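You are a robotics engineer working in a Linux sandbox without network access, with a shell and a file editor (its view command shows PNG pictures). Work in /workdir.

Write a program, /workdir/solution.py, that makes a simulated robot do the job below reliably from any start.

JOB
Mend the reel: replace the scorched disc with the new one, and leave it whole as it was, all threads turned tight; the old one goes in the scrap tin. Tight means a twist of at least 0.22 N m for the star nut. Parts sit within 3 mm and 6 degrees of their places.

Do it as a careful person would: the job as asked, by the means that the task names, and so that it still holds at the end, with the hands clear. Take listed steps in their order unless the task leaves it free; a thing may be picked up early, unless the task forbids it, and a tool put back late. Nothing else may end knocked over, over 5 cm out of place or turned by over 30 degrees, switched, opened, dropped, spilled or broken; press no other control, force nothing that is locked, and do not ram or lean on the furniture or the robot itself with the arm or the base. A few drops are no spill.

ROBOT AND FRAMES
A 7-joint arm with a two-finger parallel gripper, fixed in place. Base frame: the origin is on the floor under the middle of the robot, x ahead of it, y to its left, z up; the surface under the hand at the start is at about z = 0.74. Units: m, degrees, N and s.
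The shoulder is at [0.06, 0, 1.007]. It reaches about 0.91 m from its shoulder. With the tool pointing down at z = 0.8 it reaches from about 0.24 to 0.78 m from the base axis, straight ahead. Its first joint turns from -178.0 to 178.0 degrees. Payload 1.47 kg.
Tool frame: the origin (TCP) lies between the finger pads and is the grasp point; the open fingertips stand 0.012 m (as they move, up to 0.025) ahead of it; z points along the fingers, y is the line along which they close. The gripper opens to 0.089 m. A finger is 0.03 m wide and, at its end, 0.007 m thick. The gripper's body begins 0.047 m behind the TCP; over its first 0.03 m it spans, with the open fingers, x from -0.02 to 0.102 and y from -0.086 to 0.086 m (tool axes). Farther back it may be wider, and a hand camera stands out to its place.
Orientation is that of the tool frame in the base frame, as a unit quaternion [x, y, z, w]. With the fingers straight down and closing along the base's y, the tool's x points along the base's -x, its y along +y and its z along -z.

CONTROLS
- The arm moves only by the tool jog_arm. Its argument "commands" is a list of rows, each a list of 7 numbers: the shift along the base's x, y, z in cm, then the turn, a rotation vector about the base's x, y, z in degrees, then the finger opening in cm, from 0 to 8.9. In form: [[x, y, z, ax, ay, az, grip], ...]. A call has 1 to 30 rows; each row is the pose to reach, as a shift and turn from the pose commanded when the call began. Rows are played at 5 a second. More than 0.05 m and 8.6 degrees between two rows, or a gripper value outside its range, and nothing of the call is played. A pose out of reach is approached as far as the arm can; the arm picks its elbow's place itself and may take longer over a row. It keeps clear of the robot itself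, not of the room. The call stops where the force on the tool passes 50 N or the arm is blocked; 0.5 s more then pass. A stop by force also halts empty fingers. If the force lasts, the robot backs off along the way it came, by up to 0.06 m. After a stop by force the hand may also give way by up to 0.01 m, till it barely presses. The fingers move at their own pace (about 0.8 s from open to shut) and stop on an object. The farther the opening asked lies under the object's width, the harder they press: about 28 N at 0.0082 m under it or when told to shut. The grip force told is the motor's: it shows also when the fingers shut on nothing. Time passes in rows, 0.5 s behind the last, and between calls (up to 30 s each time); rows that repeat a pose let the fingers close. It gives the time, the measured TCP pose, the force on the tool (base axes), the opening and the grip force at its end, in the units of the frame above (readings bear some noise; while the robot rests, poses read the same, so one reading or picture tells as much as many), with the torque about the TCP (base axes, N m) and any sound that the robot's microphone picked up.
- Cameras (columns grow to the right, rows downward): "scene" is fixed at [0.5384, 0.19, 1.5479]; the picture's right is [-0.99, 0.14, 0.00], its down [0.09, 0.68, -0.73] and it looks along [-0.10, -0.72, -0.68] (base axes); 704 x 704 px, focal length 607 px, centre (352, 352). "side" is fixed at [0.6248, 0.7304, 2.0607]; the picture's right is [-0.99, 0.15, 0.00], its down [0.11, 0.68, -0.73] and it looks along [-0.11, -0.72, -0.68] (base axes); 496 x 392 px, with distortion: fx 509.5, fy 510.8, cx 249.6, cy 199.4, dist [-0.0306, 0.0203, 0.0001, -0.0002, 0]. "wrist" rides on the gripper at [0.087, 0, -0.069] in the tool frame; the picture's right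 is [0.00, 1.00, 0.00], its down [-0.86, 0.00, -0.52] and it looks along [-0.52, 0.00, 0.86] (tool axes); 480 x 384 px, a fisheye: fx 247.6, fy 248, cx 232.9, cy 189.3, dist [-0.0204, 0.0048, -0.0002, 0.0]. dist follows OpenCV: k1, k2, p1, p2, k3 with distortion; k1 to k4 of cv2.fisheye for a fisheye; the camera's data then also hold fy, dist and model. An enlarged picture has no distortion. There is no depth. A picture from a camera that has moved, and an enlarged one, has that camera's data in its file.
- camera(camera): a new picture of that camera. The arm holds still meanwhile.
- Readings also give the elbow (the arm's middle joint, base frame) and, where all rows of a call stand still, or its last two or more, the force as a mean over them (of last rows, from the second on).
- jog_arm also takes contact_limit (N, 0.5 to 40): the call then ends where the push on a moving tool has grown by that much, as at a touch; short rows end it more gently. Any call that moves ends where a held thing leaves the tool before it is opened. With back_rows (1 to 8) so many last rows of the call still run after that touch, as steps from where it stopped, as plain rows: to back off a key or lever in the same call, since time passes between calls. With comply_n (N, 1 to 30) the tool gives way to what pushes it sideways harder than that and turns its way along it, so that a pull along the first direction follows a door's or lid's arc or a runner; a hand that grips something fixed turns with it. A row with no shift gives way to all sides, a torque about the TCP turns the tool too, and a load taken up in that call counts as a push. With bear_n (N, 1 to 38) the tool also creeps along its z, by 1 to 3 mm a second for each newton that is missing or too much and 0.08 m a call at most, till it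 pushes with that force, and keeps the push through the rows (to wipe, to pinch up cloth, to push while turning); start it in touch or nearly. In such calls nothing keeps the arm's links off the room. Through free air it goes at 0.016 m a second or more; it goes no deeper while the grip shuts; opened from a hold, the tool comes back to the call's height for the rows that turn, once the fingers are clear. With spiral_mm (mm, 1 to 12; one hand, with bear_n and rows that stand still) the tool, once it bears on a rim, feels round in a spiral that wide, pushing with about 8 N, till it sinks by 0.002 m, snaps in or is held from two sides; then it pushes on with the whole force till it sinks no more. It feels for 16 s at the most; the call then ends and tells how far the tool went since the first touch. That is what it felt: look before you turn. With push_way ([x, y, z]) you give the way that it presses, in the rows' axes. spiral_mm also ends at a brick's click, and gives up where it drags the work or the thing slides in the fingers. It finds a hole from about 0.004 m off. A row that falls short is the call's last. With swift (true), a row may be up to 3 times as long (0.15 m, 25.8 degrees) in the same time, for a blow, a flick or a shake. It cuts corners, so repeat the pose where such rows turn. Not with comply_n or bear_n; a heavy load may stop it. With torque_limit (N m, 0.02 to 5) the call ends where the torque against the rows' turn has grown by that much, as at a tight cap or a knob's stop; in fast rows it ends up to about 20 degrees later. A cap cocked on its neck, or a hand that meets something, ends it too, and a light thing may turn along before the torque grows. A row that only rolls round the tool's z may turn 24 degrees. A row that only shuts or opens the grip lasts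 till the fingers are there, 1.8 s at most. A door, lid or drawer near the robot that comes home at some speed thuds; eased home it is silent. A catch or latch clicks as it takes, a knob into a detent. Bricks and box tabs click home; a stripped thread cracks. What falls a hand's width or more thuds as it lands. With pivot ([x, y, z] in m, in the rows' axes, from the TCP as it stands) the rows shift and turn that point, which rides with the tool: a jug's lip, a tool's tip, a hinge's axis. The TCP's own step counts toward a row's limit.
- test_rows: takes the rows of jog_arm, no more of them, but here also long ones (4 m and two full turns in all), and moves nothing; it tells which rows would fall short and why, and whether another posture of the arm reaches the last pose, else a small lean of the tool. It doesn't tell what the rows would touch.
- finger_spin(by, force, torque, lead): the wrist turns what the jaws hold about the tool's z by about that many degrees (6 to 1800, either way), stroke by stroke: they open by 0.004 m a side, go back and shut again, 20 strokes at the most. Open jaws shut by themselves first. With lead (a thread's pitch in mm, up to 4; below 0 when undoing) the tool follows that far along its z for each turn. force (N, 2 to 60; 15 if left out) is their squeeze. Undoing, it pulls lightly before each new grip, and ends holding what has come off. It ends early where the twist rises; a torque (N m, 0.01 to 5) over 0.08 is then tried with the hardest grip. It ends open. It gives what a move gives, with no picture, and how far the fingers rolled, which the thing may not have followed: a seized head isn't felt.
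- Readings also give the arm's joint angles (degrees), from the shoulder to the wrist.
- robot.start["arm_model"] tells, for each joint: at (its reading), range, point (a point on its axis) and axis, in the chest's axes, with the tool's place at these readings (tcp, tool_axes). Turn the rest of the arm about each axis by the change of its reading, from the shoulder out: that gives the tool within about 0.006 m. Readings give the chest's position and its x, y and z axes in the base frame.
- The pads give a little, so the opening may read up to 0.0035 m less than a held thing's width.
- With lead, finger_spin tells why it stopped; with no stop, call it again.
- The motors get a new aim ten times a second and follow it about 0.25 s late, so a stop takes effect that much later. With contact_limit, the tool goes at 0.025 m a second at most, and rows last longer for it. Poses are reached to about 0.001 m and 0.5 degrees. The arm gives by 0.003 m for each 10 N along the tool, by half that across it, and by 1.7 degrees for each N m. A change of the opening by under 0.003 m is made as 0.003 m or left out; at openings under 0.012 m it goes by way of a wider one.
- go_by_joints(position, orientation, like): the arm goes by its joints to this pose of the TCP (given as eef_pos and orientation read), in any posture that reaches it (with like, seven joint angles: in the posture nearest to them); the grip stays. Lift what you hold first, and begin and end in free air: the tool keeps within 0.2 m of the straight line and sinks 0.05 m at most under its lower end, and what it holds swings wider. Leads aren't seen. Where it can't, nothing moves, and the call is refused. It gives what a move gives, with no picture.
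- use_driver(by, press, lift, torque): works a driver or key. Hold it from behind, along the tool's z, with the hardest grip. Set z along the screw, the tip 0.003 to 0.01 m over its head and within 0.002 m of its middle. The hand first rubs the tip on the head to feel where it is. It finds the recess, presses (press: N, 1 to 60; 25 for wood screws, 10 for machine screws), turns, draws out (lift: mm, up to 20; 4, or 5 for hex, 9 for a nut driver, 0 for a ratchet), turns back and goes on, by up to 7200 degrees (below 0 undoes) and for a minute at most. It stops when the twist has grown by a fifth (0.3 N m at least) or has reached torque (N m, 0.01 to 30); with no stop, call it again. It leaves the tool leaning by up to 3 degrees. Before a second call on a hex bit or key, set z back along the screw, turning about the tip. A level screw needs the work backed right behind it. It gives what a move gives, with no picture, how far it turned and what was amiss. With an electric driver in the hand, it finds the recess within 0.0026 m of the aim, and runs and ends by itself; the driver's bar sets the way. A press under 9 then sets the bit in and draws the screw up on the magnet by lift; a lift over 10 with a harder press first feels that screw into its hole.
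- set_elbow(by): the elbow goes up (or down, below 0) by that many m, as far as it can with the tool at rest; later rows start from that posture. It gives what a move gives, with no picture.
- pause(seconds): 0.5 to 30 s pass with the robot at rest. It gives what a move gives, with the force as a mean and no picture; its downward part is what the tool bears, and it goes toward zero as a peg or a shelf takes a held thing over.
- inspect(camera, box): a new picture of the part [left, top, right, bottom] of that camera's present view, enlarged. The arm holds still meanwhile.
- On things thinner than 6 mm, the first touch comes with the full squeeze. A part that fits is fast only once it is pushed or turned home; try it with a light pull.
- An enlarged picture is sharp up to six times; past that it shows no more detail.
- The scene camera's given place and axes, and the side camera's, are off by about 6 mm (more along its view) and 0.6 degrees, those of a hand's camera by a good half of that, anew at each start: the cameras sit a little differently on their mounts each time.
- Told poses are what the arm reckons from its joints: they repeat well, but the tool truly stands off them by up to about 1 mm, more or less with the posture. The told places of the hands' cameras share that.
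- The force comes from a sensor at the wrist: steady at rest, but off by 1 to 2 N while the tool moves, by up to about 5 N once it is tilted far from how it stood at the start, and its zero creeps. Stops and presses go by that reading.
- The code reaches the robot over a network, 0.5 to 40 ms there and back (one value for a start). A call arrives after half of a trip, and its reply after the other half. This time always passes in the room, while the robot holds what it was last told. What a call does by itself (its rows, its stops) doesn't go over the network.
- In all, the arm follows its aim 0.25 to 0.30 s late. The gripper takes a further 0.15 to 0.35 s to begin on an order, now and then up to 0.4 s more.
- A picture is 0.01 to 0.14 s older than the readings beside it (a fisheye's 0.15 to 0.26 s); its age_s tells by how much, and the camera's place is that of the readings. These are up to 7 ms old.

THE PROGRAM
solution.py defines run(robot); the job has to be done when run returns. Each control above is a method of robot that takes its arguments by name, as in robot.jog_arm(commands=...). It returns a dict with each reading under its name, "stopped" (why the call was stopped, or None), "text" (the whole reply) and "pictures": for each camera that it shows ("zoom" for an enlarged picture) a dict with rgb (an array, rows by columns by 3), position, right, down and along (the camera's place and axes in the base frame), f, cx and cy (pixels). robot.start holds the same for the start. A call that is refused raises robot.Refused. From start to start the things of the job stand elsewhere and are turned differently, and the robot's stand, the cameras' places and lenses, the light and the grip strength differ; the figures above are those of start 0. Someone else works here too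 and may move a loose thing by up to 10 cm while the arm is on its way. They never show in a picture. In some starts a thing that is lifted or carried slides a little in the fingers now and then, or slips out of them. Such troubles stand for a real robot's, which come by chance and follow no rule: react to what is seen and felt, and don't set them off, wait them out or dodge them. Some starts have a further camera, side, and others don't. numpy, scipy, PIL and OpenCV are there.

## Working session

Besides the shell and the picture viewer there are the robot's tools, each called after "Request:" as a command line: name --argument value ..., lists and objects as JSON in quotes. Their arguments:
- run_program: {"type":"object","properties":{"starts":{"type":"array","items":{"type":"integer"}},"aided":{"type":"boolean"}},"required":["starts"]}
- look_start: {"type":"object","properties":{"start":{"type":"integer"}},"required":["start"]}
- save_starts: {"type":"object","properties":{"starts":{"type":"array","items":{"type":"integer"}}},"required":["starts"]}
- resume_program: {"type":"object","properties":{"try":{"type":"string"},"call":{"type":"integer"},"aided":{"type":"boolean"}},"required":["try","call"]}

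Start 0 reads:
t: 0.0
eef_pos: [0.0394, -0.5031, 1.1037]
orientation: [0.0, 1.0, 0.0, 0.0]
ft_force: [0.0, 0.0, 0.0]
torque: [0.0, 0.0, 0.0]
opening: 0.0888
grasp_force: 0.1
joint angles: [-92.0, 5.6, -0.4, 87.8, 0.1, 86.6, 87.6]
elbow: [0.057, -0.0811, 1.2929]
chest position: [0.0001, 0.0, 1.0071]
chest axes: [[1.0, 0.0004, 0.0], [-0.0004, 1.0, 0.0], [0.0, 0.0, 1.0]]
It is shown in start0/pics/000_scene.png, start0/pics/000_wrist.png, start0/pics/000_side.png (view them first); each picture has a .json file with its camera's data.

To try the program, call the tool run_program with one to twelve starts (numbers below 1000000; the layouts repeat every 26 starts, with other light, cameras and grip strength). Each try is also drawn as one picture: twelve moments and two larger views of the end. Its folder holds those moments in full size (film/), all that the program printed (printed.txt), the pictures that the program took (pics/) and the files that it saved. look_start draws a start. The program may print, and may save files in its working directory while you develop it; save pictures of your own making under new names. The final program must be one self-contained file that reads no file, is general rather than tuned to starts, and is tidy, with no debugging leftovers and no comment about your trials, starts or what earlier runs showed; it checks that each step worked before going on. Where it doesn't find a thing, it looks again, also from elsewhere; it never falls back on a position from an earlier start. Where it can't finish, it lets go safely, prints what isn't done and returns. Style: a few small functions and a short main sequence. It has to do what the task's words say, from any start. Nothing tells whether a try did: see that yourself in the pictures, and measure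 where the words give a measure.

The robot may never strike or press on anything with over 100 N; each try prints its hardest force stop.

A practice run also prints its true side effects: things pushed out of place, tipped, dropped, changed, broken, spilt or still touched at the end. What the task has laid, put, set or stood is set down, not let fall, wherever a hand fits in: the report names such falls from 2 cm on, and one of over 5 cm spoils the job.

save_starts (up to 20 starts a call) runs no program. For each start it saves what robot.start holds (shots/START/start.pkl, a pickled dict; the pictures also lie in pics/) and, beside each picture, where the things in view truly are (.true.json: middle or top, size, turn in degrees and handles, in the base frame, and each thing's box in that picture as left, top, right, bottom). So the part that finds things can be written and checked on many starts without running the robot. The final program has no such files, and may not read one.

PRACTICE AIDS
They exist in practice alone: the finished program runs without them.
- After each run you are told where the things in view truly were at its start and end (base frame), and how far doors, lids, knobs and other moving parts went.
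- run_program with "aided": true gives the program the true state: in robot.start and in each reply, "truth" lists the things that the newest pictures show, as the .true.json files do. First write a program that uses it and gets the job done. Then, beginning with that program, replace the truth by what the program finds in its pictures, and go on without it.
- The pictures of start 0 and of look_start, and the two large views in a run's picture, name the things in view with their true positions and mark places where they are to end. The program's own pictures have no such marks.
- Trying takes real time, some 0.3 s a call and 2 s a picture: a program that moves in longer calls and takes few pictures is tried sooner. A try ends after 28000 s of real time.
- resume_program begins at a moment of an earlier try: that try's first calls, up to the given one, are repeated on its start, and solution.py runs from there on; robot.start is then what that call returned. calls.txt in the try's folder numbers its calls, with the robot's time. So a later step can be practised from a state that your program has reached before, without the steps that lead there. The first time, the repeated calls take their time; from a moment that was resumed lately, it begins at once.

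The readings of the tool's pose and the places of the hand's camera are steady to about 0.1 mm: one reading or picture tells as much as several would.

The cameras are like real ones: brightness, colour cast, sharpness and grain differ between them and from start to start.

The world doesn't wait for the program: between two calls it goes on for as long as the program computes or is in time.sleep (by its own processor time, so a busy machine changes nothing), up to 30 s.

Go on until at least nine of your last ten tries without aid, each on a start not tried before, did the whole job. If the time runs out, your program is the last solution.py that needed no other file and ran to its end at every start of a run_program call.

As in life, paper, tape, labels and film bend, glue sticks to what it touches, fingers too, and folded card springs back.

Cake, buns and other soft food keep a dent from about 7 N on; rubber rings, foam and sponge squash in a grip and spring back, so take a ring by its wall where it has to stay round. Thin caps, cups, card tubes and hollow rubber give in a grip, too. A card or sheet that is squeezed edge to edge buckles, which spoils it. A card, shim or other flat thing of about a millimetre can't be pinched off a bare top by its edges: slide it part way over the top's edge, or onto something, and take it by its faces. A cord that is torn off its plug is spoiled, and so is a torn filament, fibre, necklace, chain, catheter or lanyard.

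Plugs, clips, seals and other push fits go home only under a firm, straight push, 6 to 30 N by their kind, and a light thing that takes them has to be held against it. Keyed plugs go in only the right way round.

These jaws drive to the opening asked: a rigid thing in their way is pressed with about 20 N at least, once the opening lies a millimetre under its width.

```bash
cd /workdir; ls -laR . | head -50; cat start0/pics/*.json; nproc; free -g; python3 -c "import cv2, scipy, numpy; print(cv2.__version__, scipy.__version__, numpy.__version__)"; pip list 2>/dev/null
```

```text
.:
total 16
drwxr-xr-x  4 agent agent 4096 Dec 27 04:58 .
drwxr-xr-x 22 root  root  4096 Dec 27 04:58 ..
drwxr-xr-x  2 agent agent 4096 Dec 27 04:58 pics
drwxr-xr-x  3 agent agent 4096 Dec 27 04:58 start0

./pics:
total 8
drwxr-xr-x 2 agent agent 4096 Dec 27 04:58 .
drwxr-xr-x 4 agent agent 4096 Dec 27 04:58 ..

./start0:
total 12
drwxr-xr-x 3 agent agent 4096 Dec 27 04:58 .
drwxr-xr-x 4 agent agent 4096 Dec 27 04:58 ..
drwxr-xr-x 2 agent agent 4096 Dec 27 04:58 pics

./start0/pics:
total 1332
drwxr-xr-x 2 agent agent   4096 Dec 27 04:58 .
drwxr-xr-x 3 agent agent   4096 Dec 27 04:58 ..
-rw-r--r-- 1 agent agent    196 Jan  1  1970 000_scene.json
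-rw-r--r-- 1 agent agent 786957 Jan  1  1970 000_scene.png
-rw-r--r-- 1 agent agent    276 Jan  1  1970 000_side.json
-rw-r--r-- 1 agent agent 280863 Jan  1  1970 000_side.png
-rw-r--r-- 1 agent agent    272 Jan  1  1970 000_wrist.json
-rw-r--r-- 1 agent agent 267250 Jan  1  1970 000_wrist.png
{"position": [0.5384, 0.19, 1.5479], "right": [-0.9905, 0.1378, 0.0], "down": [0.0944, 0.6782, -0.7288], "along": [-0.1004, -0.7218, -0.6848], "f": 607.0, "cx": 352.0, "cy": 352.0, "age_s": 0.102}{"position": [0.6248, 0.7304, 2.0607], "right": [-0.988, 0.1542, 0.0], "down": [0.1055, 0.6759, -0.7294], "along": [-0.1125, -0.7207, -0.6841], "f": 509.5, "cx": 249.6, "cy": 199.4, "fy": 510.8, "dist": [-0.0306, 0.0203, 0.0001, -0.0002, 0], "model": "radial", "age_s": 0.087}{"position": [-0.0469, -0.5032, 1.1724], "right": [-0.0039, 1.0, -0.0008], "down": [0.8554, 0.0038, 0.5179], "along": [0.5179, 0.0013, -0.8554], "f": 247.6, "cx": 232.9, "cy": 189.3, "fy": 248.0, "dist": [-0.0204, 0.0048, -0.0002, 0.0], "model": "fisheye", "age_s": 0.218}2
               total        used        free      shared  buff/cache   available
Mem:               3           0           3           0           0           3
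Swap:              0           0           0
4.12.0 1.16.1 2.3.5
```

View /workdir/start0/pics/000_scene.png

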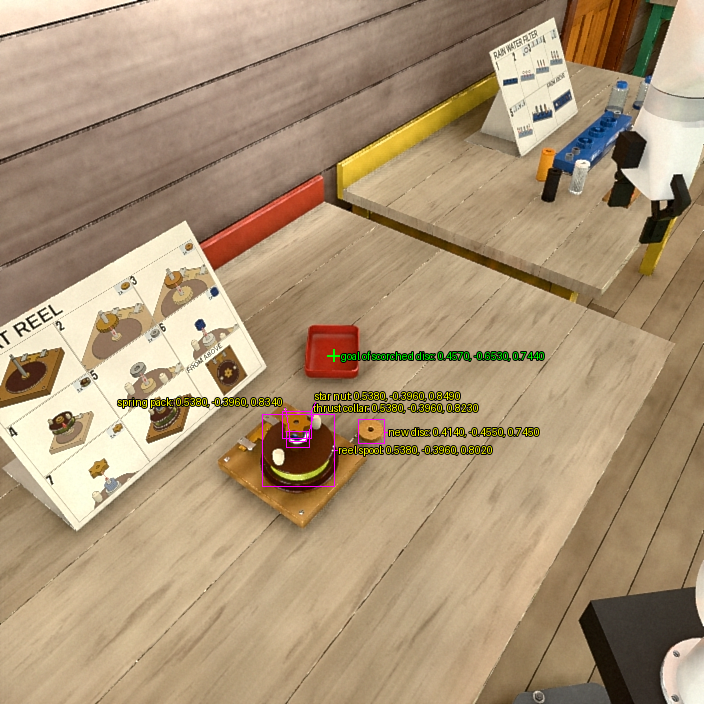

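View /workdir/start0/pics/000_wrist.png

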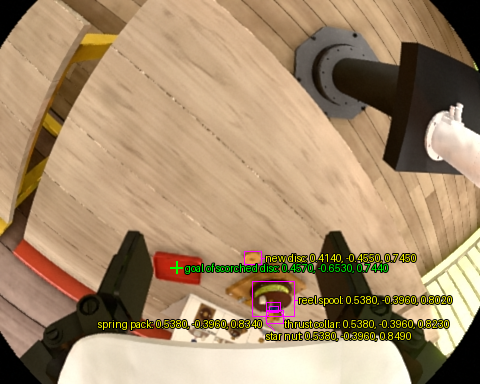

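View /workdir/start0/pics/000_side.png

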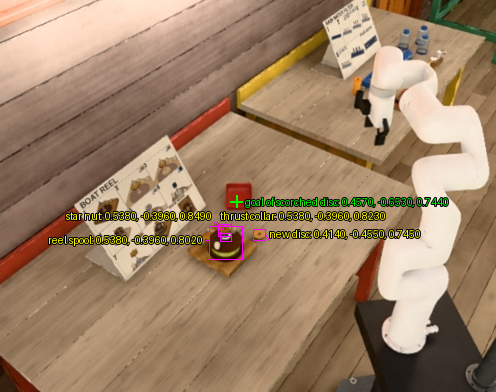

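Request:
save_starts --starts '[0,1,2,3,4,5,6,7,8,9,10,11,12,13,14,15,16,17,18,19]'

```text
shots/0: start.pkl, pics/000_scene.true.json, pics/000_wrist.true.json, pics/000_side.true.json
shots/1: start.pkl, pics/000_scene.true.json, pics/000_wrist.true.json, pics/000_side.true.json
shots/2: start.pkl, pics/000_scene.true.json, pics/000_wrist.true.json, pics/000_side.true.json
shots/3: start.pkl, pics/000_scene.true.json, pics/000_wrist.true.json, pics/000_side.true.json
shots/4: start.pkl, pics/000_scene.true.json, pics/000_wrist.true.json, pics/000_side.true.json
shots/5: start.pkl, pics/000_scene.true.json, pics/000_wrist.true.json, pics/000_side.true.json
shots/6: start.pkl, pics/000_scene.true.json, pics/000_wrist.true.json, pics/000_side.true.json
shots/7: start.pkl, pics/000_scene.true.json, pics/000_wrist.true.json, pics/000_side.true.json
shots/8: start.pkl, pics/000_scene.true.json, pics/000_wrist.true.json, pics/000_side.true.json
shots/9: start.pkl, pics/000_scene.true.json, pics/000_wrist.true.json, pics/000_side.true.json
shots/10: start.pkl, pics/000_scene.true.json, pics/000_wrist.true.json, pics/000_side.true.json
shots/11: start.pkl, pics/000_scene.true.json, pics/000_wrist.true.json, pics/000_side.true.json
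shots/12: start.pkl, pics/000_scene.true.json, pics/000_wrist.true.json, pics/000_side.true.json
shots/13: start.pkl, pics/000_scene.true.json, pics/000_wrist.true.json, pics/000_side.true.json
shots/14: start.pkl, pics/000_scene.true.json, pics/000_wrist.true.json, pics/000_side.true.json
shots/15: start.pkl, pics/000_scene.true.json, pics/000_wrist.true.json, pics/000_side.true.json
shots/16: start.pkl, pics/000_scene.true.json, pics/000_wrist.true.json, pics/000_side.true.json
shots/17: start.pkl, pics/000_scene.true.json, pics/000_wrist.true.json, pics/000_side.true.json
shots/18: start.pkl, pics/000_scene.true.json, pics/000_wrist.true.json, pics/000_side.true.json
shots/19: start.pkl, pics/000_scene.true.json, pics/000_wrist.true.json, pics/000_side.true.json
```

Request:
save_starts --starts '[20,21,22,23,24,25]'

```text
shots/20: start.pkl, pics/000_scene.true.json, pics/000_wrist.true.json, pics/000_side.true.json
shots/21: start.pkl, pics/000_scene.true.json, pics/000_wrist.true.json, pics/000_side.true.json
shots/22: start.pkl, pics/000_scene.true.json, pics/000_wrist.true.json, pics/000_side.true.json
shots/23: start.pkl, pics/000_scene.true.json, pics/000_wrist.true.json, pics/000_side.true.json
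shots/24: start.pkl, pics/000_scene.true.json, pics/000_wrist.true.json, pics/000_side.true.json
shots/25: start.pkl, pics/000_scene.true.json, pics/000_wrist.true.json, pics/000_side.true.json
```

```bash
cd /workdir; ls -R shots/0; cat shots/0/pics/000_scene.true.json; echo; python3 -c "
import pickle
s=pickle.load(open('shots/0/start.pkl','rb'))
for k,v in s.items():
    if k=='pictures':
        for c,p in v.items(): print(c,{a:(b if a!='rgb' else b.shape) for a,b in p.items()})
    else: print(k,':',v)
"
```

```text
shots/0:
pics
start.pkl

shots/0/pics:
000_scene.json
000_scene.png
000_scene.true.json
000_side.json
000_side.png
000_side.true.json
000_wrist.json
000_wrist.png
000_wrist.true.json
{"time_s": 0.0, "things": [{"name": "new disc", "centre": [0.414, -0.455, 0.745], "size": [0.044, 0.044, 0.01], "yaw": 172.0, "tilt": 0, "foot_top_z": [0.74, 0.75], "box": [358, 419, 384, 443]}, {"name": "reel spool", "centre": [0.538, -0.396, 0.802], "size": [0.11, 0.11, 0.056], "yaw": -135.0, "tilt": 0, "foot_top_z": [0.774, 0.83], "box": [262, 414, 334, 486]}, {"name": "thrust collar", "centre": [0.538, -0.396, 0.823], "size": [0.034, 0.032, 0.01], "yaw": -135.0, "tilt": 0, "foot_top_z": [0.818, 0.828], "box": [286, 431, 309, 447]}, {"name": "spring pack", "centre": [0.538, -0.396, 0.834], "size": [0.025, 0.024, 0.014], "yaw": -135.0, "tilt": 0, "foot_top_z": [0.828, 0.841], "box": [289, 431, 306, 441]}, {"name": "star nut", "centre": [0.538, -0.396, 0.849], "size": [0.044, 0.039, 0.016], "yaw": -135.0, "tilt": 0, "foot_top_z": [0.841, 0.857], "box": [282, 411, 311, 438]}, {"name": "scrap", "top": [0.457, -0.653, 0.744], "size": [0.124, 0.094], "yaw": -98.0}]}
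stopped : None
text : t: 0.0
eef_pos: [0.0394, -0.5031, 1.1037]
orientation: [0.0, 1.0, 0.0, 0.0]
ft_force: [0.0, 0.0, 0.0]
torque: [0.0, 0.0, 0.0]
opening: 0.0888
grasp_force: 0.1
joint angles: [-92.0, 5.6, -0.4, 87.8, 0.1, 86.6, 87.6]
elbow: [0.057, -0.0811, 1.2929]
chest position: [0.0001, 0.0, 1.0071]
chest axes: [[1.0, 0.0004, 0.0], [-0.0004, 1.0, 0.0], [0.0, 0.0, 1.0]]
t : 0.0
eef_pos : [0.0394, -0.5031, 1.1037]
orientation : [0.0, 1.0, 0.0, 0.0]
ft_force : [0.0, 0.0, 0.0]
torque : [0.0, 0.0, 0.0]
opening : 0.0888
grasp_force : 0.1
joint angles : [-92.0, 5.6, -0.4, 87.8, 0.1, 86.6, 87.6]
elbow : [0.057, -0.0811, 1.2929]
chest position : [0.0001, 0.0, 1.0071]
chest axes : [[1.0, 0.0004, 0.0], [-0.0004, 1.0, 0.0], [0.0, 0.0, 1.0]]
scene {'position': array([0.5384, 0.19  , 1.5479]), 'right': array([-0.9905,  0.1378,  0.    ]), 'down': array([ 0.0944,  0.6782, -0.7288]), 'along': array([-0.1004, -0.7218, -0.6848]), 'f': 607.0, 'cx': 352.0, 'cy': 352.0, 'age_s': 0.102, 'rgb': (704, 704, 3)}
wrist {'position': array([-0.0469, -0.5032,  1.1724]), 'right': array([-3.9e-03,  1.0e+00, -8.0e-04]), 'down': array([0.8554, 0.0038, 0.5179]), 'along': array([ 0.5179,  0.0013, -0.8554]), 'f': 247.6, 'cx': 232.9, 'cy': 189.3, 'fy': 248.0, 'dist': array([-0.0204,  0.0048, -0.0002,  0.    ]), 'model': 'fisheye', 'age_s': 0.218, 'rgb': (384, 480, 3)}
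side {'position': array([0.6248, 0.7304, 2.0607]), 'right': array([-0.988 ,  0.1542,  0.    ]), 'down': array([ 0.1055,  0.6759, -0.7294]), 'along': array([-0.1125, -0.7207, -0.6841]), 'f': 509.5, 'cx': 249.6, 'cy': 199.4, 'fy': 510.8, 'dist': array([-0.0306,  0.0203,  0.0001, -0.0002,  0.    ]), 'model': 'radial', 'age_s': 0.087, 'rgb': (392, 496, 3)}
arm_model : {'at': [-91.95, 5.6, -0.45, 87.79, 0.07, 86.56, 87.57], 'range': [[-175.0, 175.0], [-116.0, 118.0], [-175.0, 175.0], [-3.0, 181.0], [-175.0, 175.0], [-95.0, 178.0], [-175.0, 175.0]], 'point': [[0.06, 0.0, 0.0], [0.06, 0.0, 0.0], [0.059, -0.0286, 0.2916], [0.0568, -0.0808, 0.2865], [0.0424, -0.427, 0.3435], [0.0424, -0.427, 0.3435], [0.0392, -0.503, 0.2466]], 'axis': [[0.0, 0.0, 1.0], [0.9994, -0.0341, 0.0], [-0.0033, -0.0976, 0.9952], [0.9991, -0.0419, -0.0008], [-0.0418, -0.9974, -0.0592], [0.9991, -0.0419, 0.0005], [0.0005, -0.0008, -1.0]], 'slides': [False, False, False, False, False, False, False], 'tcp': [0.0393, -0.5031, 0.0968], 'tool_axes': [[-1.0, -0.0004, -0.0005], [-0.0004, 1.0, -0.0008], [0.0005, -0.0008, -1.0]]}
```

```bash
cd /workdir; python3 -c "
import pickle,json
for i in range(26):
    s=pickle.load(open(f'shots/{i}/start.pkl','rb'))
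    t=json.load(open(f'shots/{i}/pics/000_scene.true.json'))
    print(i,s['eef_pos'],s['orientation'],s['joint angles'],s['chest position'],list(s['pictures']), s['pictures']['scene']['position'], s['pictures']['scene']['rgb'].shape,s['pictures']['scene']['f'],s['pictures']['wrist']['rgb'].shape,s['pictures']['wrist']['f'])
    for x in t['things']: print('    ',x['name'],x.get('centre',x.get('top')),x['size'],x['yaw'],x.get('foot_top_z'))
"
python3 -c "
import cv2,numpy as np
for k in range(3):
    ims=[cv2.resize(cv2.imread(f'shots/{i}/pics/000_scene.png'),(600,600)) for i in range(9*k,min(26,9*k+9))]
    while len(ims)<9: ims.append(np.zeros_like(ims[0]))
    cv2.imwrite(f'pics/m{k}.png',np.vstack([np.hstack(ims[3*r:3*r+3]) for r in range(3)]))
"
```

```text
0 [0.0394, -0.5031, 1.1037] [0.0, 1.0, 0.0, 0.0] [-92.0, 5.6, -0.4, 87.8, 0.1, 86.6, 87.6] [0.0001, 0.0, 1.0071] ['scene', 'wrist', 'side'] [0.5384 0.19   1.5479] (704, 704, 3) 607.0 (384, 480, 3) 247.6
     new disc [0.414, -0.455, 0.745] [0.044, 0.044, 0.01] 172.0 [0.74, 0.75]
     reel spool [0.538, -0.396, 0.802] [0.11, 0.11, 0.056] -135.0 [0.774, 0.83]
     thrust collar [0.538, -0.396, 0.823] [0.034, 0.032, 0.01] -135.0 [0.818, 0.828]
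     spring pack [0.538, -0.396, 0.834] [0.025, 0.024, 0.014] -135.0 [0.828, 0.841]
     star nut [0.538, -0.396, 0.849] [0.044, 0.039, 0.016] -135.0 [0.841, 0.857]
     scrap [0.457, -0.653, 0.744] [0.124, 0.094] -98.0 None
1 [0.3976, 0.237, 1.074] [0.0, 1.0, 0.0, 0.0] [46.4, -13.1, -9.9, 113.0, -2.3, 80.0, -142.9] [0.0001, -0.0001, 1.007] ['scene', 'wrist', 'side'] [ 0.4614 -0.155   1.6599] (704, 704, 3) 739.6 (384, 480, 3) 247.6
     new disc [0.613, -0.003, 0.745] [0.044, 0.044, 0.01] 113.0 [0.74, 0.75]
     reel spool [0.66, 0.2, 0.802] [0.11, 0.11, 0.056] -90.0 [0.774, 0.83]
     thrust collar [0.66, 0.2, 0.823] [0.034, 0.032, 0.01] -90.0 [0.818, 0.828]
     spring pack [0.66, 0.2, 0.834] [0.025, 0.024, 0.014] -90.0 [0.828, 0.841]
     star nut [0.66, 0.2, 0.849] [0.044, 0.039, 0.016] -90.0 [0.841, 0.857]
     scrap [0.717, -0.026, 0.744] [0.124, 0.094] -96.0 None
2 [0.2537, 0.2988, 1.0665] [-0.001, 1.0, 0.0, 0.001] [56.2, -24.0, 0.7, 123.9, 0.2, 79.9, -123.3] [-0.0002, 0.0001, 1.007] ['scene', 'wrist', 'side'] [ 0.2433 -0.4982  1.4612] (704, 704, 3) 884.5 (384, 480, 3) 247.6
     new disc [0.777, 0.052, 0.745] [0.044, 0.044, 0.01] -147.0 [0.74, 0.75]
     reel spool [0.66, 0.2, 0.802] [0.11, 0.11, 0.056] -90.0 [0.774, 0.83]
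     thrust collar [0.66, 0.2, 0.823] [0.034, 0.032, 0.01] -90.0 [0.818, 0.828]
     spring pack [0.66, 0.2, 0.834] [0.025, 0.024, 0.014] -90.0 [0.828, 0.841]
     star nut [0.66, 0.2, 0.849] [0.044, 0.039, 0.016] -90.0 [0.841, 0.857]
     scrap [0.662, -0.096, 0.744] [0.124, 0.094] -85.0 None
3 [0.3842, 0.2585, 1.1213] [0.002, 1.0, 0.001, 0.0] [41.3, -11.5, -2.4, 103.9, -0.4, 87.6, -140.8] [-0.0003, -0.0002, 1.007] ['scene', 'wrist', 'side'] [0.4389 1.0015 1.8645] (704, 704, 3) 967.1 (384, 480, 3) 247.6
     new disc [0.638, 0.117, 0.745] [0.044, 0.044, 0.01] -14.0 [0.74, 0.75]
     reel spool [0.66, 0.3, 0.802] [0.11, 0.11, 0.056] -90.0 [0.774, 0.83]
     thrust collar [0.66, 0.3, 0.823] [0.034, 0.032, 0.01] -90.0 [0.818, 0.828]
     spring pack [0.66, 0.3, 0.834] [0.025, 0.024, 0.014] -90.0 [0.828, 0.841]
     star nut [0.66, 0.3, 0.849] [0.044, 0.039, 0.016] -90.0 [0.841, 0.857]
     scrap [0.764, 0.028, 0.744] [0.124, 0.094] -123.0 None
4 [0.352, 0.3003, 1.1277] [0.0, 1.0, 0.0, 0.0] [45.9, -10.4, 0.0, 101.6, 0.0, 88.8, -134.2] [0.0, 0.0002, 1.0073] ['scene', 'wrist', 'side'] [0.3589 0.7774 1.406 ] (704, 704, 3) 831.5 (384, 480, 3) 247.6
     new disc [0.664, 0.108, 0.745] [0.044, 0.044, 0.01] 79.0 [0.74, 0.75]
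     reel spool [0.66, 0.25, 0.802] [0.11, 0.11, 0.056] -90.0 [0.774, 0.83]
     thrust collar [0.66, 0.25, 0.823] [0.034, 0.032, 0.01] -90.0 [0.818, 0.828]
     spring pack [0.66, 0.25, 0.834] [0.025, 0.024, 0.014] -90.0 [0.828, 0.841]
     star nut [0.66, 0.25, 0.849] [0.044, 0.039, 0.016] -90.0 [0.841, 0.857]
     scrap [0.665, -0.085, 0.744] [0.124, 0.094] -115.0 None
5 [0.4548, -0.04, 1.1229] [0.0, 1.0, 0.001, 0.0] [73.7, -35.6, -54.8, 104.9, -28.6, 96.5, -158.9] [0.0001, 0.0001, 1.007] ['scene', 'wrist', 'side'] [0.2547 0.5364 1.5557] (704, 704, 3) 707.3 (384, 480, 3) 247.6
     new disc [0.706, 0.015, 0.745] [0.044, 0.044, 0.01] 112.0 [0.74, 0.75]
     reel spool [0.66, 0.2, 0.802] [0.11, 0.11, 0.056] -90.0 [0.774, 0.83]
     thrust collar [0.66, 0.2, 0.823] [0.034, 0.032, 0.01] -90.0 [0.818, 0.828]
     spring pack [0.66, 0.2, 0.834] [0.025, 0.024, 0.014] -90.0 [0.828, 0.841]
     star nut [0.66, 0.2, 0.849] [0.044, 0.039, 0.016] -90.0 [0.841, 0.857]
     scrap [0.712, -0.13, 0.744] [0.124, 0.094] -55.0 None
6 [0.3907, -0.0384, 1.0494] [0.001, 1.0, 0.0, 0.001] [65.8, -52.3, -47.2, 127.4, -35.6, 93.1, -149.8] [0.0, -0.0001, 1.0071] ['scene', 'wrist', 'side'] [ 0.3836 -0.4205  1.707 ] (704, 704, 3) 738.2 (384, 480, 3) 247.6
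     new disc [0.61, -0.404, 0.745] [0.044, 0.044, 0.01] -170.0 [0.74, 0.75]
     reel spool [0.714, -0.219, 0.802] [0.11, 0.11, 0.056] -135.0 [0.774, 0.83]
     thrust collar [0.714, -0.219, 0.823] [0.034, 0.032, 0.01] -135.0 [0.818, 0.828]
     spring pack [0.714, -0.219, 0.834] [0.025, 0.024, 0.014] -135.0 [0.828, 0.841]
     star nut [0.714, -0.219, 0.849] [0.044, 0.039, 0.016] -135.0 [0.841, 0.857]
     scrap [0.493, -0.306, 0.744] [0.124, 0.094] 14.0 None
     scrap tin [0.493, -0.306, 0.751] [0.13, 0.1, 0.022] 14.0 [0.74, 0.762]
7 [0.4422, 0.0673, 1.1037] [0.0, 1.0, 0.0, 0.001] [85.6, -36.8, -52.7, 110.2, -28.6, 93.6, -142.8] [-0.0001, -0.0, 1.007] ['scene', 'wrist', 'side'] [0.3333 0.7714 1.3864] (704, 704, 3) 852.1 (384, 480, 3) 247.6
     new disc [0.597, 0.091, 0.745] [0.044, 0.044, 0.01] -71.0 [0.74, 0.75]
     reel spool [0.66, 0.3, 0.802] [0.11, 0.11, 0.056] -90.0 [0.774, 0.83]
     thrust collar [0.66, 0.3, 0.823] [0.034, 0.032, 0.01] -90.0 [0.818, 0.828]
     spring pack [0.66, 0.3, 0.834] [0.025, 0.024, 0.014] -90.0 [0.828, 0.841]
     star nut [0.66, 0.3, 0.849] [0.044, 0.039, 0.016] -90.0 [0.841, 0.857]
     scrap [0.722, 0.026, 0.744] [0.124, 0.094] -96.0 None
8 [0.4507, -0.1064, 1.0467] [0.0, 1.0, 0.0, 0.0] [-42.5, -16.0, 23.8, 118.8, 6.6, 75.9, 158.9] [-0.0001, 0.0001, 1.0069] ['scene', 'wrist', 'side'] [0.5298 1.0406 1.6987] (704, 704, 3) 967.1 (384, 480, 3) 247.6
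     new disc [0.564, 0.013, 0.745] [0.044, 0.044, 0.01] -113.0 [0.74, 0.75]
     reel spool [0.66, 0.2, 0.802] [0.11, 0.11, 0.056] -90.0 [0.774, 0.83]
     thrust collar [0.66, 0.2, 0.823] [0.034, 0.032, 0.01] -90.0 [0.818, 0.828]
     spring pack [0.66, 0.2, 0.834] [0.025, 0.024, 0.014] -90.0 [0.828, 0.841]
     star nut [0.66, 0.2, 0.849] [0.044, 0.039, 0.016] -90.0 [0.841, 0.857]
     scrap [0.682, -0.024, 0.744] [0.124, 0.094] -64.0 None
     scrap tin [0.682, -0.024, 0.751] [0.13, 0.1, 0.022] -64.0 [0.74, 0.762]
9 [0.301, -0.345, 1.0627] [-0.001, 1.0, 0.0, 0.0] [-54.7, -11.3, -0.4, 113.2, -0.1, 78.1, 124.9] [-0.0, 0.0001, 1.007] ['scene', 'wrist', 'side'] [ 0.3095 -0.4634  1.7524] (704, 704, 3) 750.6 (384, 480, 3) 247.6
     new disc [0.449, -0.453, 0.745] [0.044, 0.044, 0.01] 146.0 [0.74, 0.75]
     reel spool [0.608, -0.325, 0.802] [0.11, 0.11, 0.056] -135.0 [0.774, 0.83]
     thrust collar [0.608, -0.325, 0.823] [0.034, 0.032, 0.01] -135.0 [0.818, 0.828]
     spring pack [0.608, -0.325, 0.834] [0.025, 0.024, 0.014] -135.0 [0.828, 0.841]
     star nut [0.608, -0.325, 0.849] [0.044, 0.039, 0.016] -135.0 [0.841, 0.857]
     scrap [0.429, -0.624, 0.744] [0.124, 0.094] -130.0 None
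     scrap tin [0.429, -0.624, 0.751] [0.13, 0.1, 0.022] -130.0 [0.74, 0.762]
10 [0.4308, 0.2585, 1.0594] [0.001, 1.0, 0.0, 0.0] [35.3, -5.4, -0.4, 107.7, -0.1, 77.7, -145.0] [0.0002, -0.0002, 1.007] ['scene', 'wrist', 'side'] [ 0.3396 -0.591   1.7631] (704, 704, 3) 967.1 (384, 480, 3) 247.6
     new disc [0.493, 0.044, 0.745] [0.044, 0.044, 0.01] 40.0 [0.74, 0.75]
     reel spool [0.66, 0.2, 0.802] [0.11, 0.11, 0.056] -90.0 [0.774, 0.83]
     thrust collar [0.66, 0.2, 0.823] [0.034, 0.032, 0.01] -90.0 [0.818, 0.828]
     spring pack [0.66, 0.2, 0.834] [0.025, 0.024, 0.014] -90.0 [0.828, 0.841]
     star nut [0.66, 0.2, 0.849] [0.044, 0.039, 0.016] -90.0 [0.841, 0.857]
     scrap [0.75, -0.017, 0.744] [0.124, 0.094] 101.0 None
11 [0.0498, -0.4494, 1.051] [-0.001, 1.0, 0.001, 0.0] [-91.4, -5.7, 0.0, 109.4, 0.0, 76.4, 88.6] [-0.0001, -0.0001, 1.0071] ['scene', 'wrist', 'side'] [ 0.4091 -0.6413  1.8071] (704, 704, 3) 581.2 (384, 480, 3) 247.6
     new disc [0.36, -0.437, 0.745] [0.044, 0.044, 0.01] -49.0 [0.74, 0.75]
     reel spool [0.538, -0.396, 0.802] [0.11, 0.11, 0.056] -135.0 [0.774, 0.83]
     thrust collar [0.538, -0.396, 0.823] [0.034, 0.032, 0.01] -135.0 [0.818, 0.828]
     spring pack [0.538, -0.396, 0.834] [0.025, 0.024, 0.014] -135.0 [0.828, 0.841]
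     star nut [0.538, -0.396, 0.849] [0.044, 0.039, 0.016] -135.0 [0.841, 0.857]
     scrap [0.398, -0.593, 0.744] [0.124, 0.094] -46.0 None
12 [0.3607, -0.3669, 1.0546] [-0.001, 1.0, -0.001, 0.001] [-49.9, -1.1, -0.7, 103.8, 0.0, 77.2, 129.3] [0.0001, 0.0001, 1.007] ['scene', 'wrist', 'side'] [0.2334 0.4635 1.3415] (704, 704, 3) 791.7 (384, 480, 3) 247.6
     new disc [0.524, -0.092, 0.745] [0.044, 0.044, 0.01] -114.0 [0.74, 0.75]
     reel spool [0.66, 0.0, 0.802] [0.11, 0.11, 0.056] -90.0 [0.774, 0.83]
     thrust collar [0.66, 0.0, 0.823] [0.034, 0.032, 0.01] -90.0 [0.818, 0.828]
     spring pack [0.66, 0.0, 0.834] [0.025, 0.024, 0.014] -90.0 [0.828, 0.841]
     star nut [0.66, 0.0, 0.849] [0.044, 0.039, 0.016] -90.0 [0.841, 0.857]
     scrap [0.648, -0.244, 0.744] [0.124, 0.094] -95.0 None
     scrap tin [0.648, -0.244, 0.751] [0.13, 0.1, 0.022] -95.0 [0.74, 0.762]
13 [0.4004, 0.1908, 1.1119] [0.0, 1.0, 0.0, 0.001] [67.6, -19.9, -30.8, 109.9, -10.0, 87.4, -141.2] [-0.0, 0.0001, 1.0071] ['scene', 'wrist', 'side'] [0.3636 0.7887 1.53  ] (704, 704, 3) 686.3 (384, 480, 3) 247.6
     new disc [0.623, 0.175, 0.745] [0.044, 0.044, 0.01] -101.0 [0.74, 0.75]
     reel spool [0.66, 0.35, 0.802] [0.11, 0.11, 0.056] -90.0 [0.774, 0.83]
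     thrust collar [0.66, 0.35, 0.823] [0.034, 0.032, 0.01] -90.0 [0.818, 0.828]
     spring pack [0.66, 0.35, 0.834] [0.025, 0.024, 0.014] -90.0 [0.828, 0.841]
     star nut [0.66, 0.35, 0.849] [0.044, 0.039, 0.016] -90.0 [0.841, 0.857]
     scrap [0.632, 0.014, 0.744] [0.124, 0.094] -74.0 None
14 [0.377, 0.1068, 1.1442] [0.0, 1.0, 0.001, 0.0] [72.7, -34.7, -35.1, 111.3, -19.2, 97.7, -140.0] [0.0, 0.0, 1.0069] ['scene', 'wrist', 'side'] [0.1995 0.678  1.4346] (704, 704, 3) 764.5 (384, 480, 3) 247.6
     new disc [0.734, 0.102, 0.745] [0.044, 0.044, 0.01] -82.0 [0.74, 0.75]
     reel spool [0.71, 0.25, 0.802] [0.11, 0.11, 0.056] -90.0 [0.774, 0.83]
     thrust collar [0.71, 0.25, 0.823] [0.034, 0.032, 0.01] -90.0 [0.818, 0.828]
     spring pack [0.71, 0.25, 0.834] [0.025, 0.024, 0.014] -90.0 [0.828, 0.841]
     star nut [0.71, 0.25, 0.849] [0.044, 0.039, 0.016] -90.0 [0.841, 0.857]
     scrap [0.545, 0.121, 0.744] [0.124, 0.094] 119.0 None
     scrap tin [0.545, 0.121, 0.751] [0.13, 0.1, 0.022] 119.0 [0.74, 0.762]
15 [0.3301, 0.3925, 1.0912] [0.0, 1.0, 0.0, 0.0] [55.1, -0.2, 0.3, 96.8, 0.0, 83.4, -124.6] [0.0001, 0.0, 1.007] ['scene', 'wrist', 'side'] [0.7385 0.0394 1.8137] (704, 704, 3) 752.1 (384, 480, 3) 247.6
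     new disc [0.663, 0.065, 0.745] [0.044, 0.044, 0.01] 124.0 [0.74, 0.75]
     reel spool [0.66, 0.2, 0.802] [0.11, 0.11, 0.056] -90.0 [0.774, 0.83]
     thrust collar [0.66, 0.2, 0.823] [0.034, 0.032, 0.01] -90.0 [0.818, 0.828]
     spring pack [0.66, 0.2, 0.834] [0.025, 0.024, 0.014] -90.0 [0.828, 0.841]
     star nut [0.66, 0.2, 0.849] [0.044, 0.039, 0.016] -90.0 [0.841, 0.857]
     scrap [0.722, -0.066, 0.744] [0.124, 0.094] -55.0 None
16 [0.424, 0.3246, 1.0482] [0.0, 1.0, 0.0, 0.0] [40.0, 1.6, 1.8, 101.7, -0.1, 76.7, -138.2] [-0.0001, -0.0001, 1.007] ['scene', 'wrist', 'side'] [ 0.0267 -0.4568  1.8508] (704, 704, 3) 967.1 (384, 480, 3) 247.6
     new disc [0.735, 0.003, 0.745] [0.044, 0.044, 0.01] 21.0 [0.74, 0.75]
     reel spool [0.66, 0.2, 0.802] [0.11, 0.11, 0.056] -90.0 [0.774, 0.83]
     thrust collar [0.66, 0.2, 0.823] [0.034, 0.032, 0.01] -90.0 [0.818, 0.828]
     spring pack [0.66, 0.2, 0.834] [0.025, 0.024, 0.014] -90.0 [0.828, 0.841]
     star nut [0.66, 0.2, 0.849] [0.044, 0.039, 0.016] -90.0 [0.841, 0.857]
     scrap [0.663, -0.139, 0.744] [0.124, 0.094] -115.0 None
17 [0.3679, -0.138, 1.0817] [-0.002, 1.0, 0.0, 0.001] [-94.6, -47.4, 45.0, 121.7, 31.5, 95.0, 122.4] [-0.0, -0.0, 1.007] ['scene', 'wrist', 'side'] [0.4348 1.2116 1.5713] (704, 704, 3) 967.1 (384, 480, 3) 247.6
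     new disc [0.566, 0.079, 0.745] [0.044, 0.044, 0.01] -19.0 [0.74, 0.75]
     reel spool [0.66, 0.3, 0.802] [0.11, 0.11, 0.056] -90.0 [0.774, 0.83]
     thrust collar [0.66, 0.3, 0.823] [0.034, 0.032, 0.01] -90.0 [0.818, 0.828]
     spring pack [0.66, 0.3, 0.834] [0.025, 0.024, 0.014] -90.0 [0.828, 0.841]
     star nut [0.66, 0.3, 0.849] [0.044, 0.039, 0.016] -90.0 [0.841, 0.857]
     scrap [0.753, -0.039, 0.744] [0.124, 0.094] -108.0 None
18 [0.2606, 0.3901, 1.0598] [0.0, 1.0, 0.0, 0.0] [61.8, -7.9, 0.9, 110.3, 0.1, 77.7, -117.3] [-0.0002, -0.0001, 1.0068] ['scene', 'wrist', 'side'] [ 0.3365 -0.0724  1.7969] (704, 704, 3) 967.1 (384, 480, 3) 247.6
     new disc [0.65, -0.012, 0.745] [0.044, 0.044, 0.01] 84.0 [0.74, 0.75]
     reel spool [0.66, 0.2, 0.802] [0.11, 0.11, 0.056] -90.0 [0.774, 0.83]
     thrust collar [0.66, 0.2, 0.823] [0.034, 0.032, 0.01] -90.0 [0.818, 0.828]
     spring pack [0.66, 0.2, 0.834] [0.025, 0.024, 0.014] -90.0 [0.828, 0.841]
     star nut [0.66, 0.2, 0.849] [0.044, 0.039, 0.016] -90.0 [0.841, 0.857]
     scrap [0.715, -0.143, 0.744] [0.124, 0.094] -63.0 None
19 [0.4061, -0.2774, 1.0602] [0.0, 1.0, 0.0, 0.001] [-36.0, -7.1, -2.5, 109.4, -0.3, 77.6, 141.5] [0.0, 0.0, 1.0071] ['scene', 'wrist', 'side'] [ 0.3092 -0.078   1.6922] (704, 704, 3) 967.1 (384, 480, 3) 247.6
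     new disc [0.507, -0.033, 0.745] [0.044, 0.044, 0.01] -5.0 [0.74, 0.75]
     reel spool [0.66, 0.1, 0.802] [0.11, 0.11, 0.056] -90.0 [0.774, 0.83]
     thrust collar [0.66, 0.1, 0.823] [0.034, 0.032, 0.01] -90.0 [0.818, 0.828]
     spring pack [0.66, 0.1, 0.834] [0.025, 0.024, 0.014] -90.0 [0.828, 0.841]
     star nut [0.66, 0.1, 0.849] [0.044, 0.039, 0.016] -90.0 [0.841, 0.857]
     scrap [0.642, -0.157, 0.744] [0.124, 0.094] -36.0 None
     scrap tin [0.642, -0.157, 0.751] [0.13, 0.1, 0.022] -36.0 [0.74, 0.762]
20 [0.417, 0.1037, 1.1269] [0.0, 1.0, 0.0, 0.001] [87.6, -36.4, -47.9, 108.7, -26.4, 96.7, -137.4] [-0.0, 0.0, 1.007] ['scene', 'wrist', 'side'] [0.1242 0.5548 1.3914] (704, 704, 3) 723.0 (384, 480, 3) 247.6
     new disc [0.691, -0.047, 0.745] [0.044, 0.044, 0.01] 66.0 [0.74, 0.75]
     reel spool [0.66, 0.1, 0.802] [0.11, 0.11, 0.056] -90.0 [0.774, 0.83]
     thrust collar [0.66, 0.1, 0.823] [0.034, 0.032, 0.01] -90.0 [0.818, 0.828]
     spring pack [0.66, 0.1, 0.834] [0.025, 0.024, 0.014] -90.0 [0.828, 0.841]
     star nut [0.66, 0.1, 0.849] [0.044, 0.039, 0.016] -90.0 [0.841, 0.857]
     scrap [0.525, -0.072, 0.744] [0.124, 0.094] 156.0 None
     scrap tin [0.525, -0.072, 0.751] [0.13, 0.1, 0.022] 156.0 [0.74, 0.762]
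21 [0.3797, 0.0961, 1.0648] [-0.003, 1.0, -0.003, 0.002] [68.6, -38.3, -36.9, 126.5, -22.3, 86.2, -140.6] [0.0, 0.0, 1.007] ['scene', 'wrist', 'side'] [0.726  0.1006 1.7337] (704, 704, 3) 748.6 (384, 480, 3) 247.6
     new disc [0.636, -0.056, 0.745] [0.044, 0.044, 0.01] 125.0 [0.74, 0.75]
     reel spool [0.66, 0.25, 0.802] [0.11, 0.11, 0.056] -90.0 [0.774, 0.83]
     thrust collar [0.66, 0.25, 0.823] [0.034, 0.032, 0.01] -90.0 [0.818, 0.828]
     spring pack [0.66, 0.25, 0.834] [0.025, 0.024, 0.014] -90.0 [0.828, 0.841]
     star nut [0.66, 0.25, 0.849] [0.044, 0.039, 0.016] -90.0 [0.841, 0.857]
     scrap [0.73, 0.064, 0.744] [0.124, 0.094] -94.0 None
22 [0.2276, 0.3053, 1.0593] [0.001, 1.0, 0.0, 0.0] [59.1, -25.4, 1.8, 126.2, 0.7, 79.2, -119.4] [0.0001, 0.0, 1.007] ['scene', 'wrist', 'side'] [ 0.2503 -0.489   1.4591] (704, 704, 3) 865.1 (384, 480, 3) 247.6
     new disc [0.691, 0.113, 0.745] [0.044, 0.044, 0.01] 48.0 [0.74, 0.75]
     reel spool [0.66, 0.25, 0.802] [0.11, 0.11, 0.056] -90.0 [0.774, 0.83]
     thrust collar [0.66, 0.25, 0.823] [0.034, 0.032, 0.01] -90.0 [0.818, 0.828]
     spring pack [0.66, 0.25, 0.834] [0.025, 0.024, 0.014] -90.0 [0.828, 0.841]
     star nut [0.66, 0.25, 0.849] [0.044, 0.039, 0.016] -90.0 [0.841, 0.857]
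     scrap [0.668, -0.067, 0.744] [0.124, 0.094] -79.0 None
23 [0.3785, -0.2665, 1.1039] [0.0, 1.0, 0.0, 0.0] [-36.1, -11.9, -3.4, 107.0, -0.7, 84.8, 140.7] [-0.0001, 0.0001, 1.007] ['scene', 'wrist', 'side'] [-0.107  -0.5739  1.4508] (704, 704, 3) 771.7 (384, 480, 3) 247.6
     new disc [0.34, -0.396, 0.745] [0.044, 0.044, 0.01] 19.0 [0.74, 0.75]
     reel spool [0.538, -0.396, 0.802] [0.11, 0.11, 0.056] -135.0 [0.774, 0.83]
     thrust collar [0.538, -0.396, 0.823] [0.034, 0.032, 0.01] -135.0 [0.818, 0.828]
     spring pack [0.538, -0.396, 0.834] [0.025, 0.024, 0.014] -135.0 [0.828, 0.841]
     star nut [0.538, -0.396, 0.849] [0.044, 0.039, 0.016] -135.0 [0.841, 0.857]
     scrap [0.42, -0.557, 0.744] [0.124, 0.094] -144.0 None
24 [0.2145, 0.4469, 1.1392] [0.0, 1.0, 0.0, 0.0] [70.7, 0.8, 0.3, 87.7, 0.0, 91.5, -109.0] [-0.0002, 0.0001, 1.0071] ['scene', 'wrist', 'side'] [-0.1384  1.0803  1.5378] (704, 704, 3) 967.1 (384, 480, 3) 247.6
     new disc [0.502, 0.146, 0.745] [0.044, 0.044, 0.01] -125.0 [0.74, 0.75]
     reel spool [0.66, 0.35, 0.802] [0.11, 0.11, 0.056] -90.0 [0.774, 0.83]
     thrust collar [0.66, 0.35, 0.823] [0.034, 0.032, 0.01] -90.0 [0.818, 0.828]
     spring pack [0.66, 0.35, 0.834] [0.025, 0.024, 0.014] -90.0 [0.828, 0.841]
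     star nut [0.66, 0.35, 0.849] [0.044, 0.039, 0.016] -90.0 [0.841, 0.857]
     scrap [0.693, 0.143, 0.744] [0.124, 0.094] -56.0 None
25 [0.3934, -0.1705, 1.1121] [-0.001, 1.0, -0.001, 0.0] [-38.0, -19.7, 8.7, 112.7, 2.9, 86.8, 149.9] [0.0002, -0.0002, 1.007] ['scene', 'wrist', 'side'] [ 0.6528 -0.0623  1.7706] (704, 704, 3) 895.6 (384, 480, 3) 247.6
     new disc [0.717, 0.143, 0.745] [0.044, 0.044, 0.01] -22.0 [0.74, 0.75]
     reel spool [0.66, 0.3, 0.802] [0.11, 0.11, 0.056] -90.0 [0.774, 0.83]
     thrust collar [0.66, 0.3, 0.823] [0.034, 0.032, 0.01] -90.0 [0.818, 0.828]
     spring pack [0.66, 0.3, 0.834] [0.025, 0.024, 0.014] -90.0 [0.828, 0.841]
     star nut [0.66, 0.3, 0.849] [0.044, 0.039, 0.016] -90.0 [0.841, 0.857]
     scrap [0.704, -0.048, 0.744] [0.124, 0.094] -80.0 None
```

View /workdir/pics/m0.png

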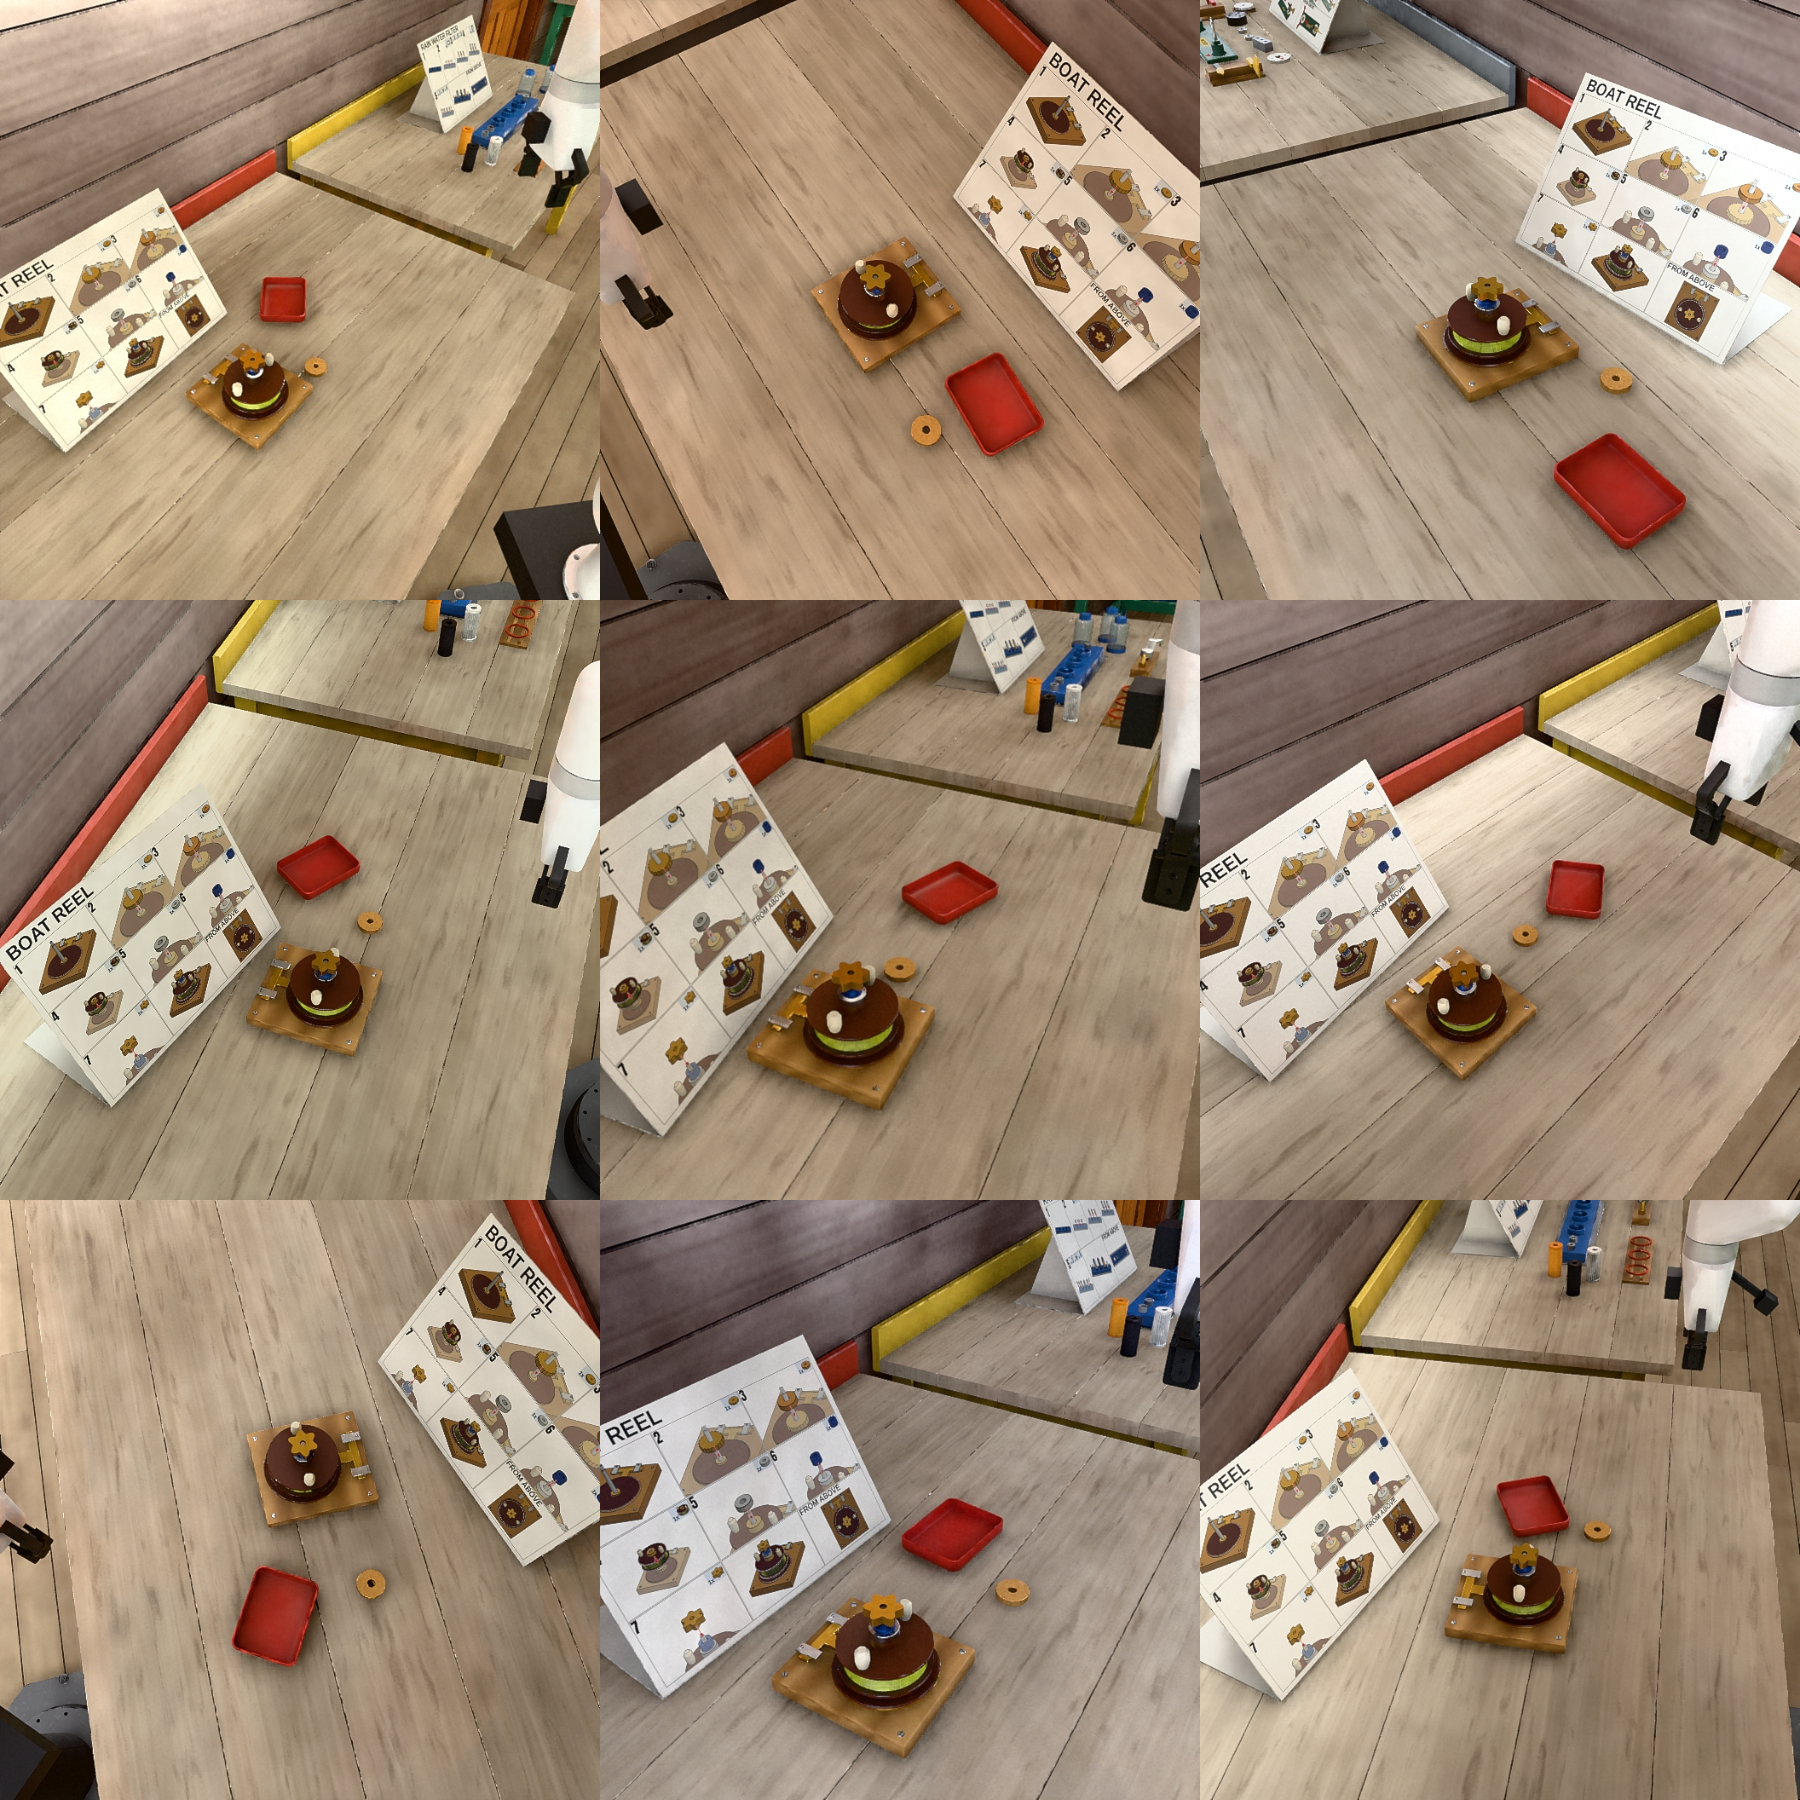

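```bash
cd /workdir; cat > solution.py <<'EOF'
def run(robot):
    for box in ([410,80,704,400],[420,100,560,240],[490,140,620,270],[570,160,704,290],[400,170,520,290],[460,220,590,350],[550,240,680,370],[380,240,480,340],[440,260,560,380],[520,300,640,420],[250,300,450,480],[295,315,395,415],[450,410,530,480]):
        r = robot.inspect(camera="scene", box=box)
        print(r["text"], {k:(v if k!='rgb' else v.shape) for k,v in r["pictures"]["zoom"].items()})
EOF
```

```text
(no output)
```

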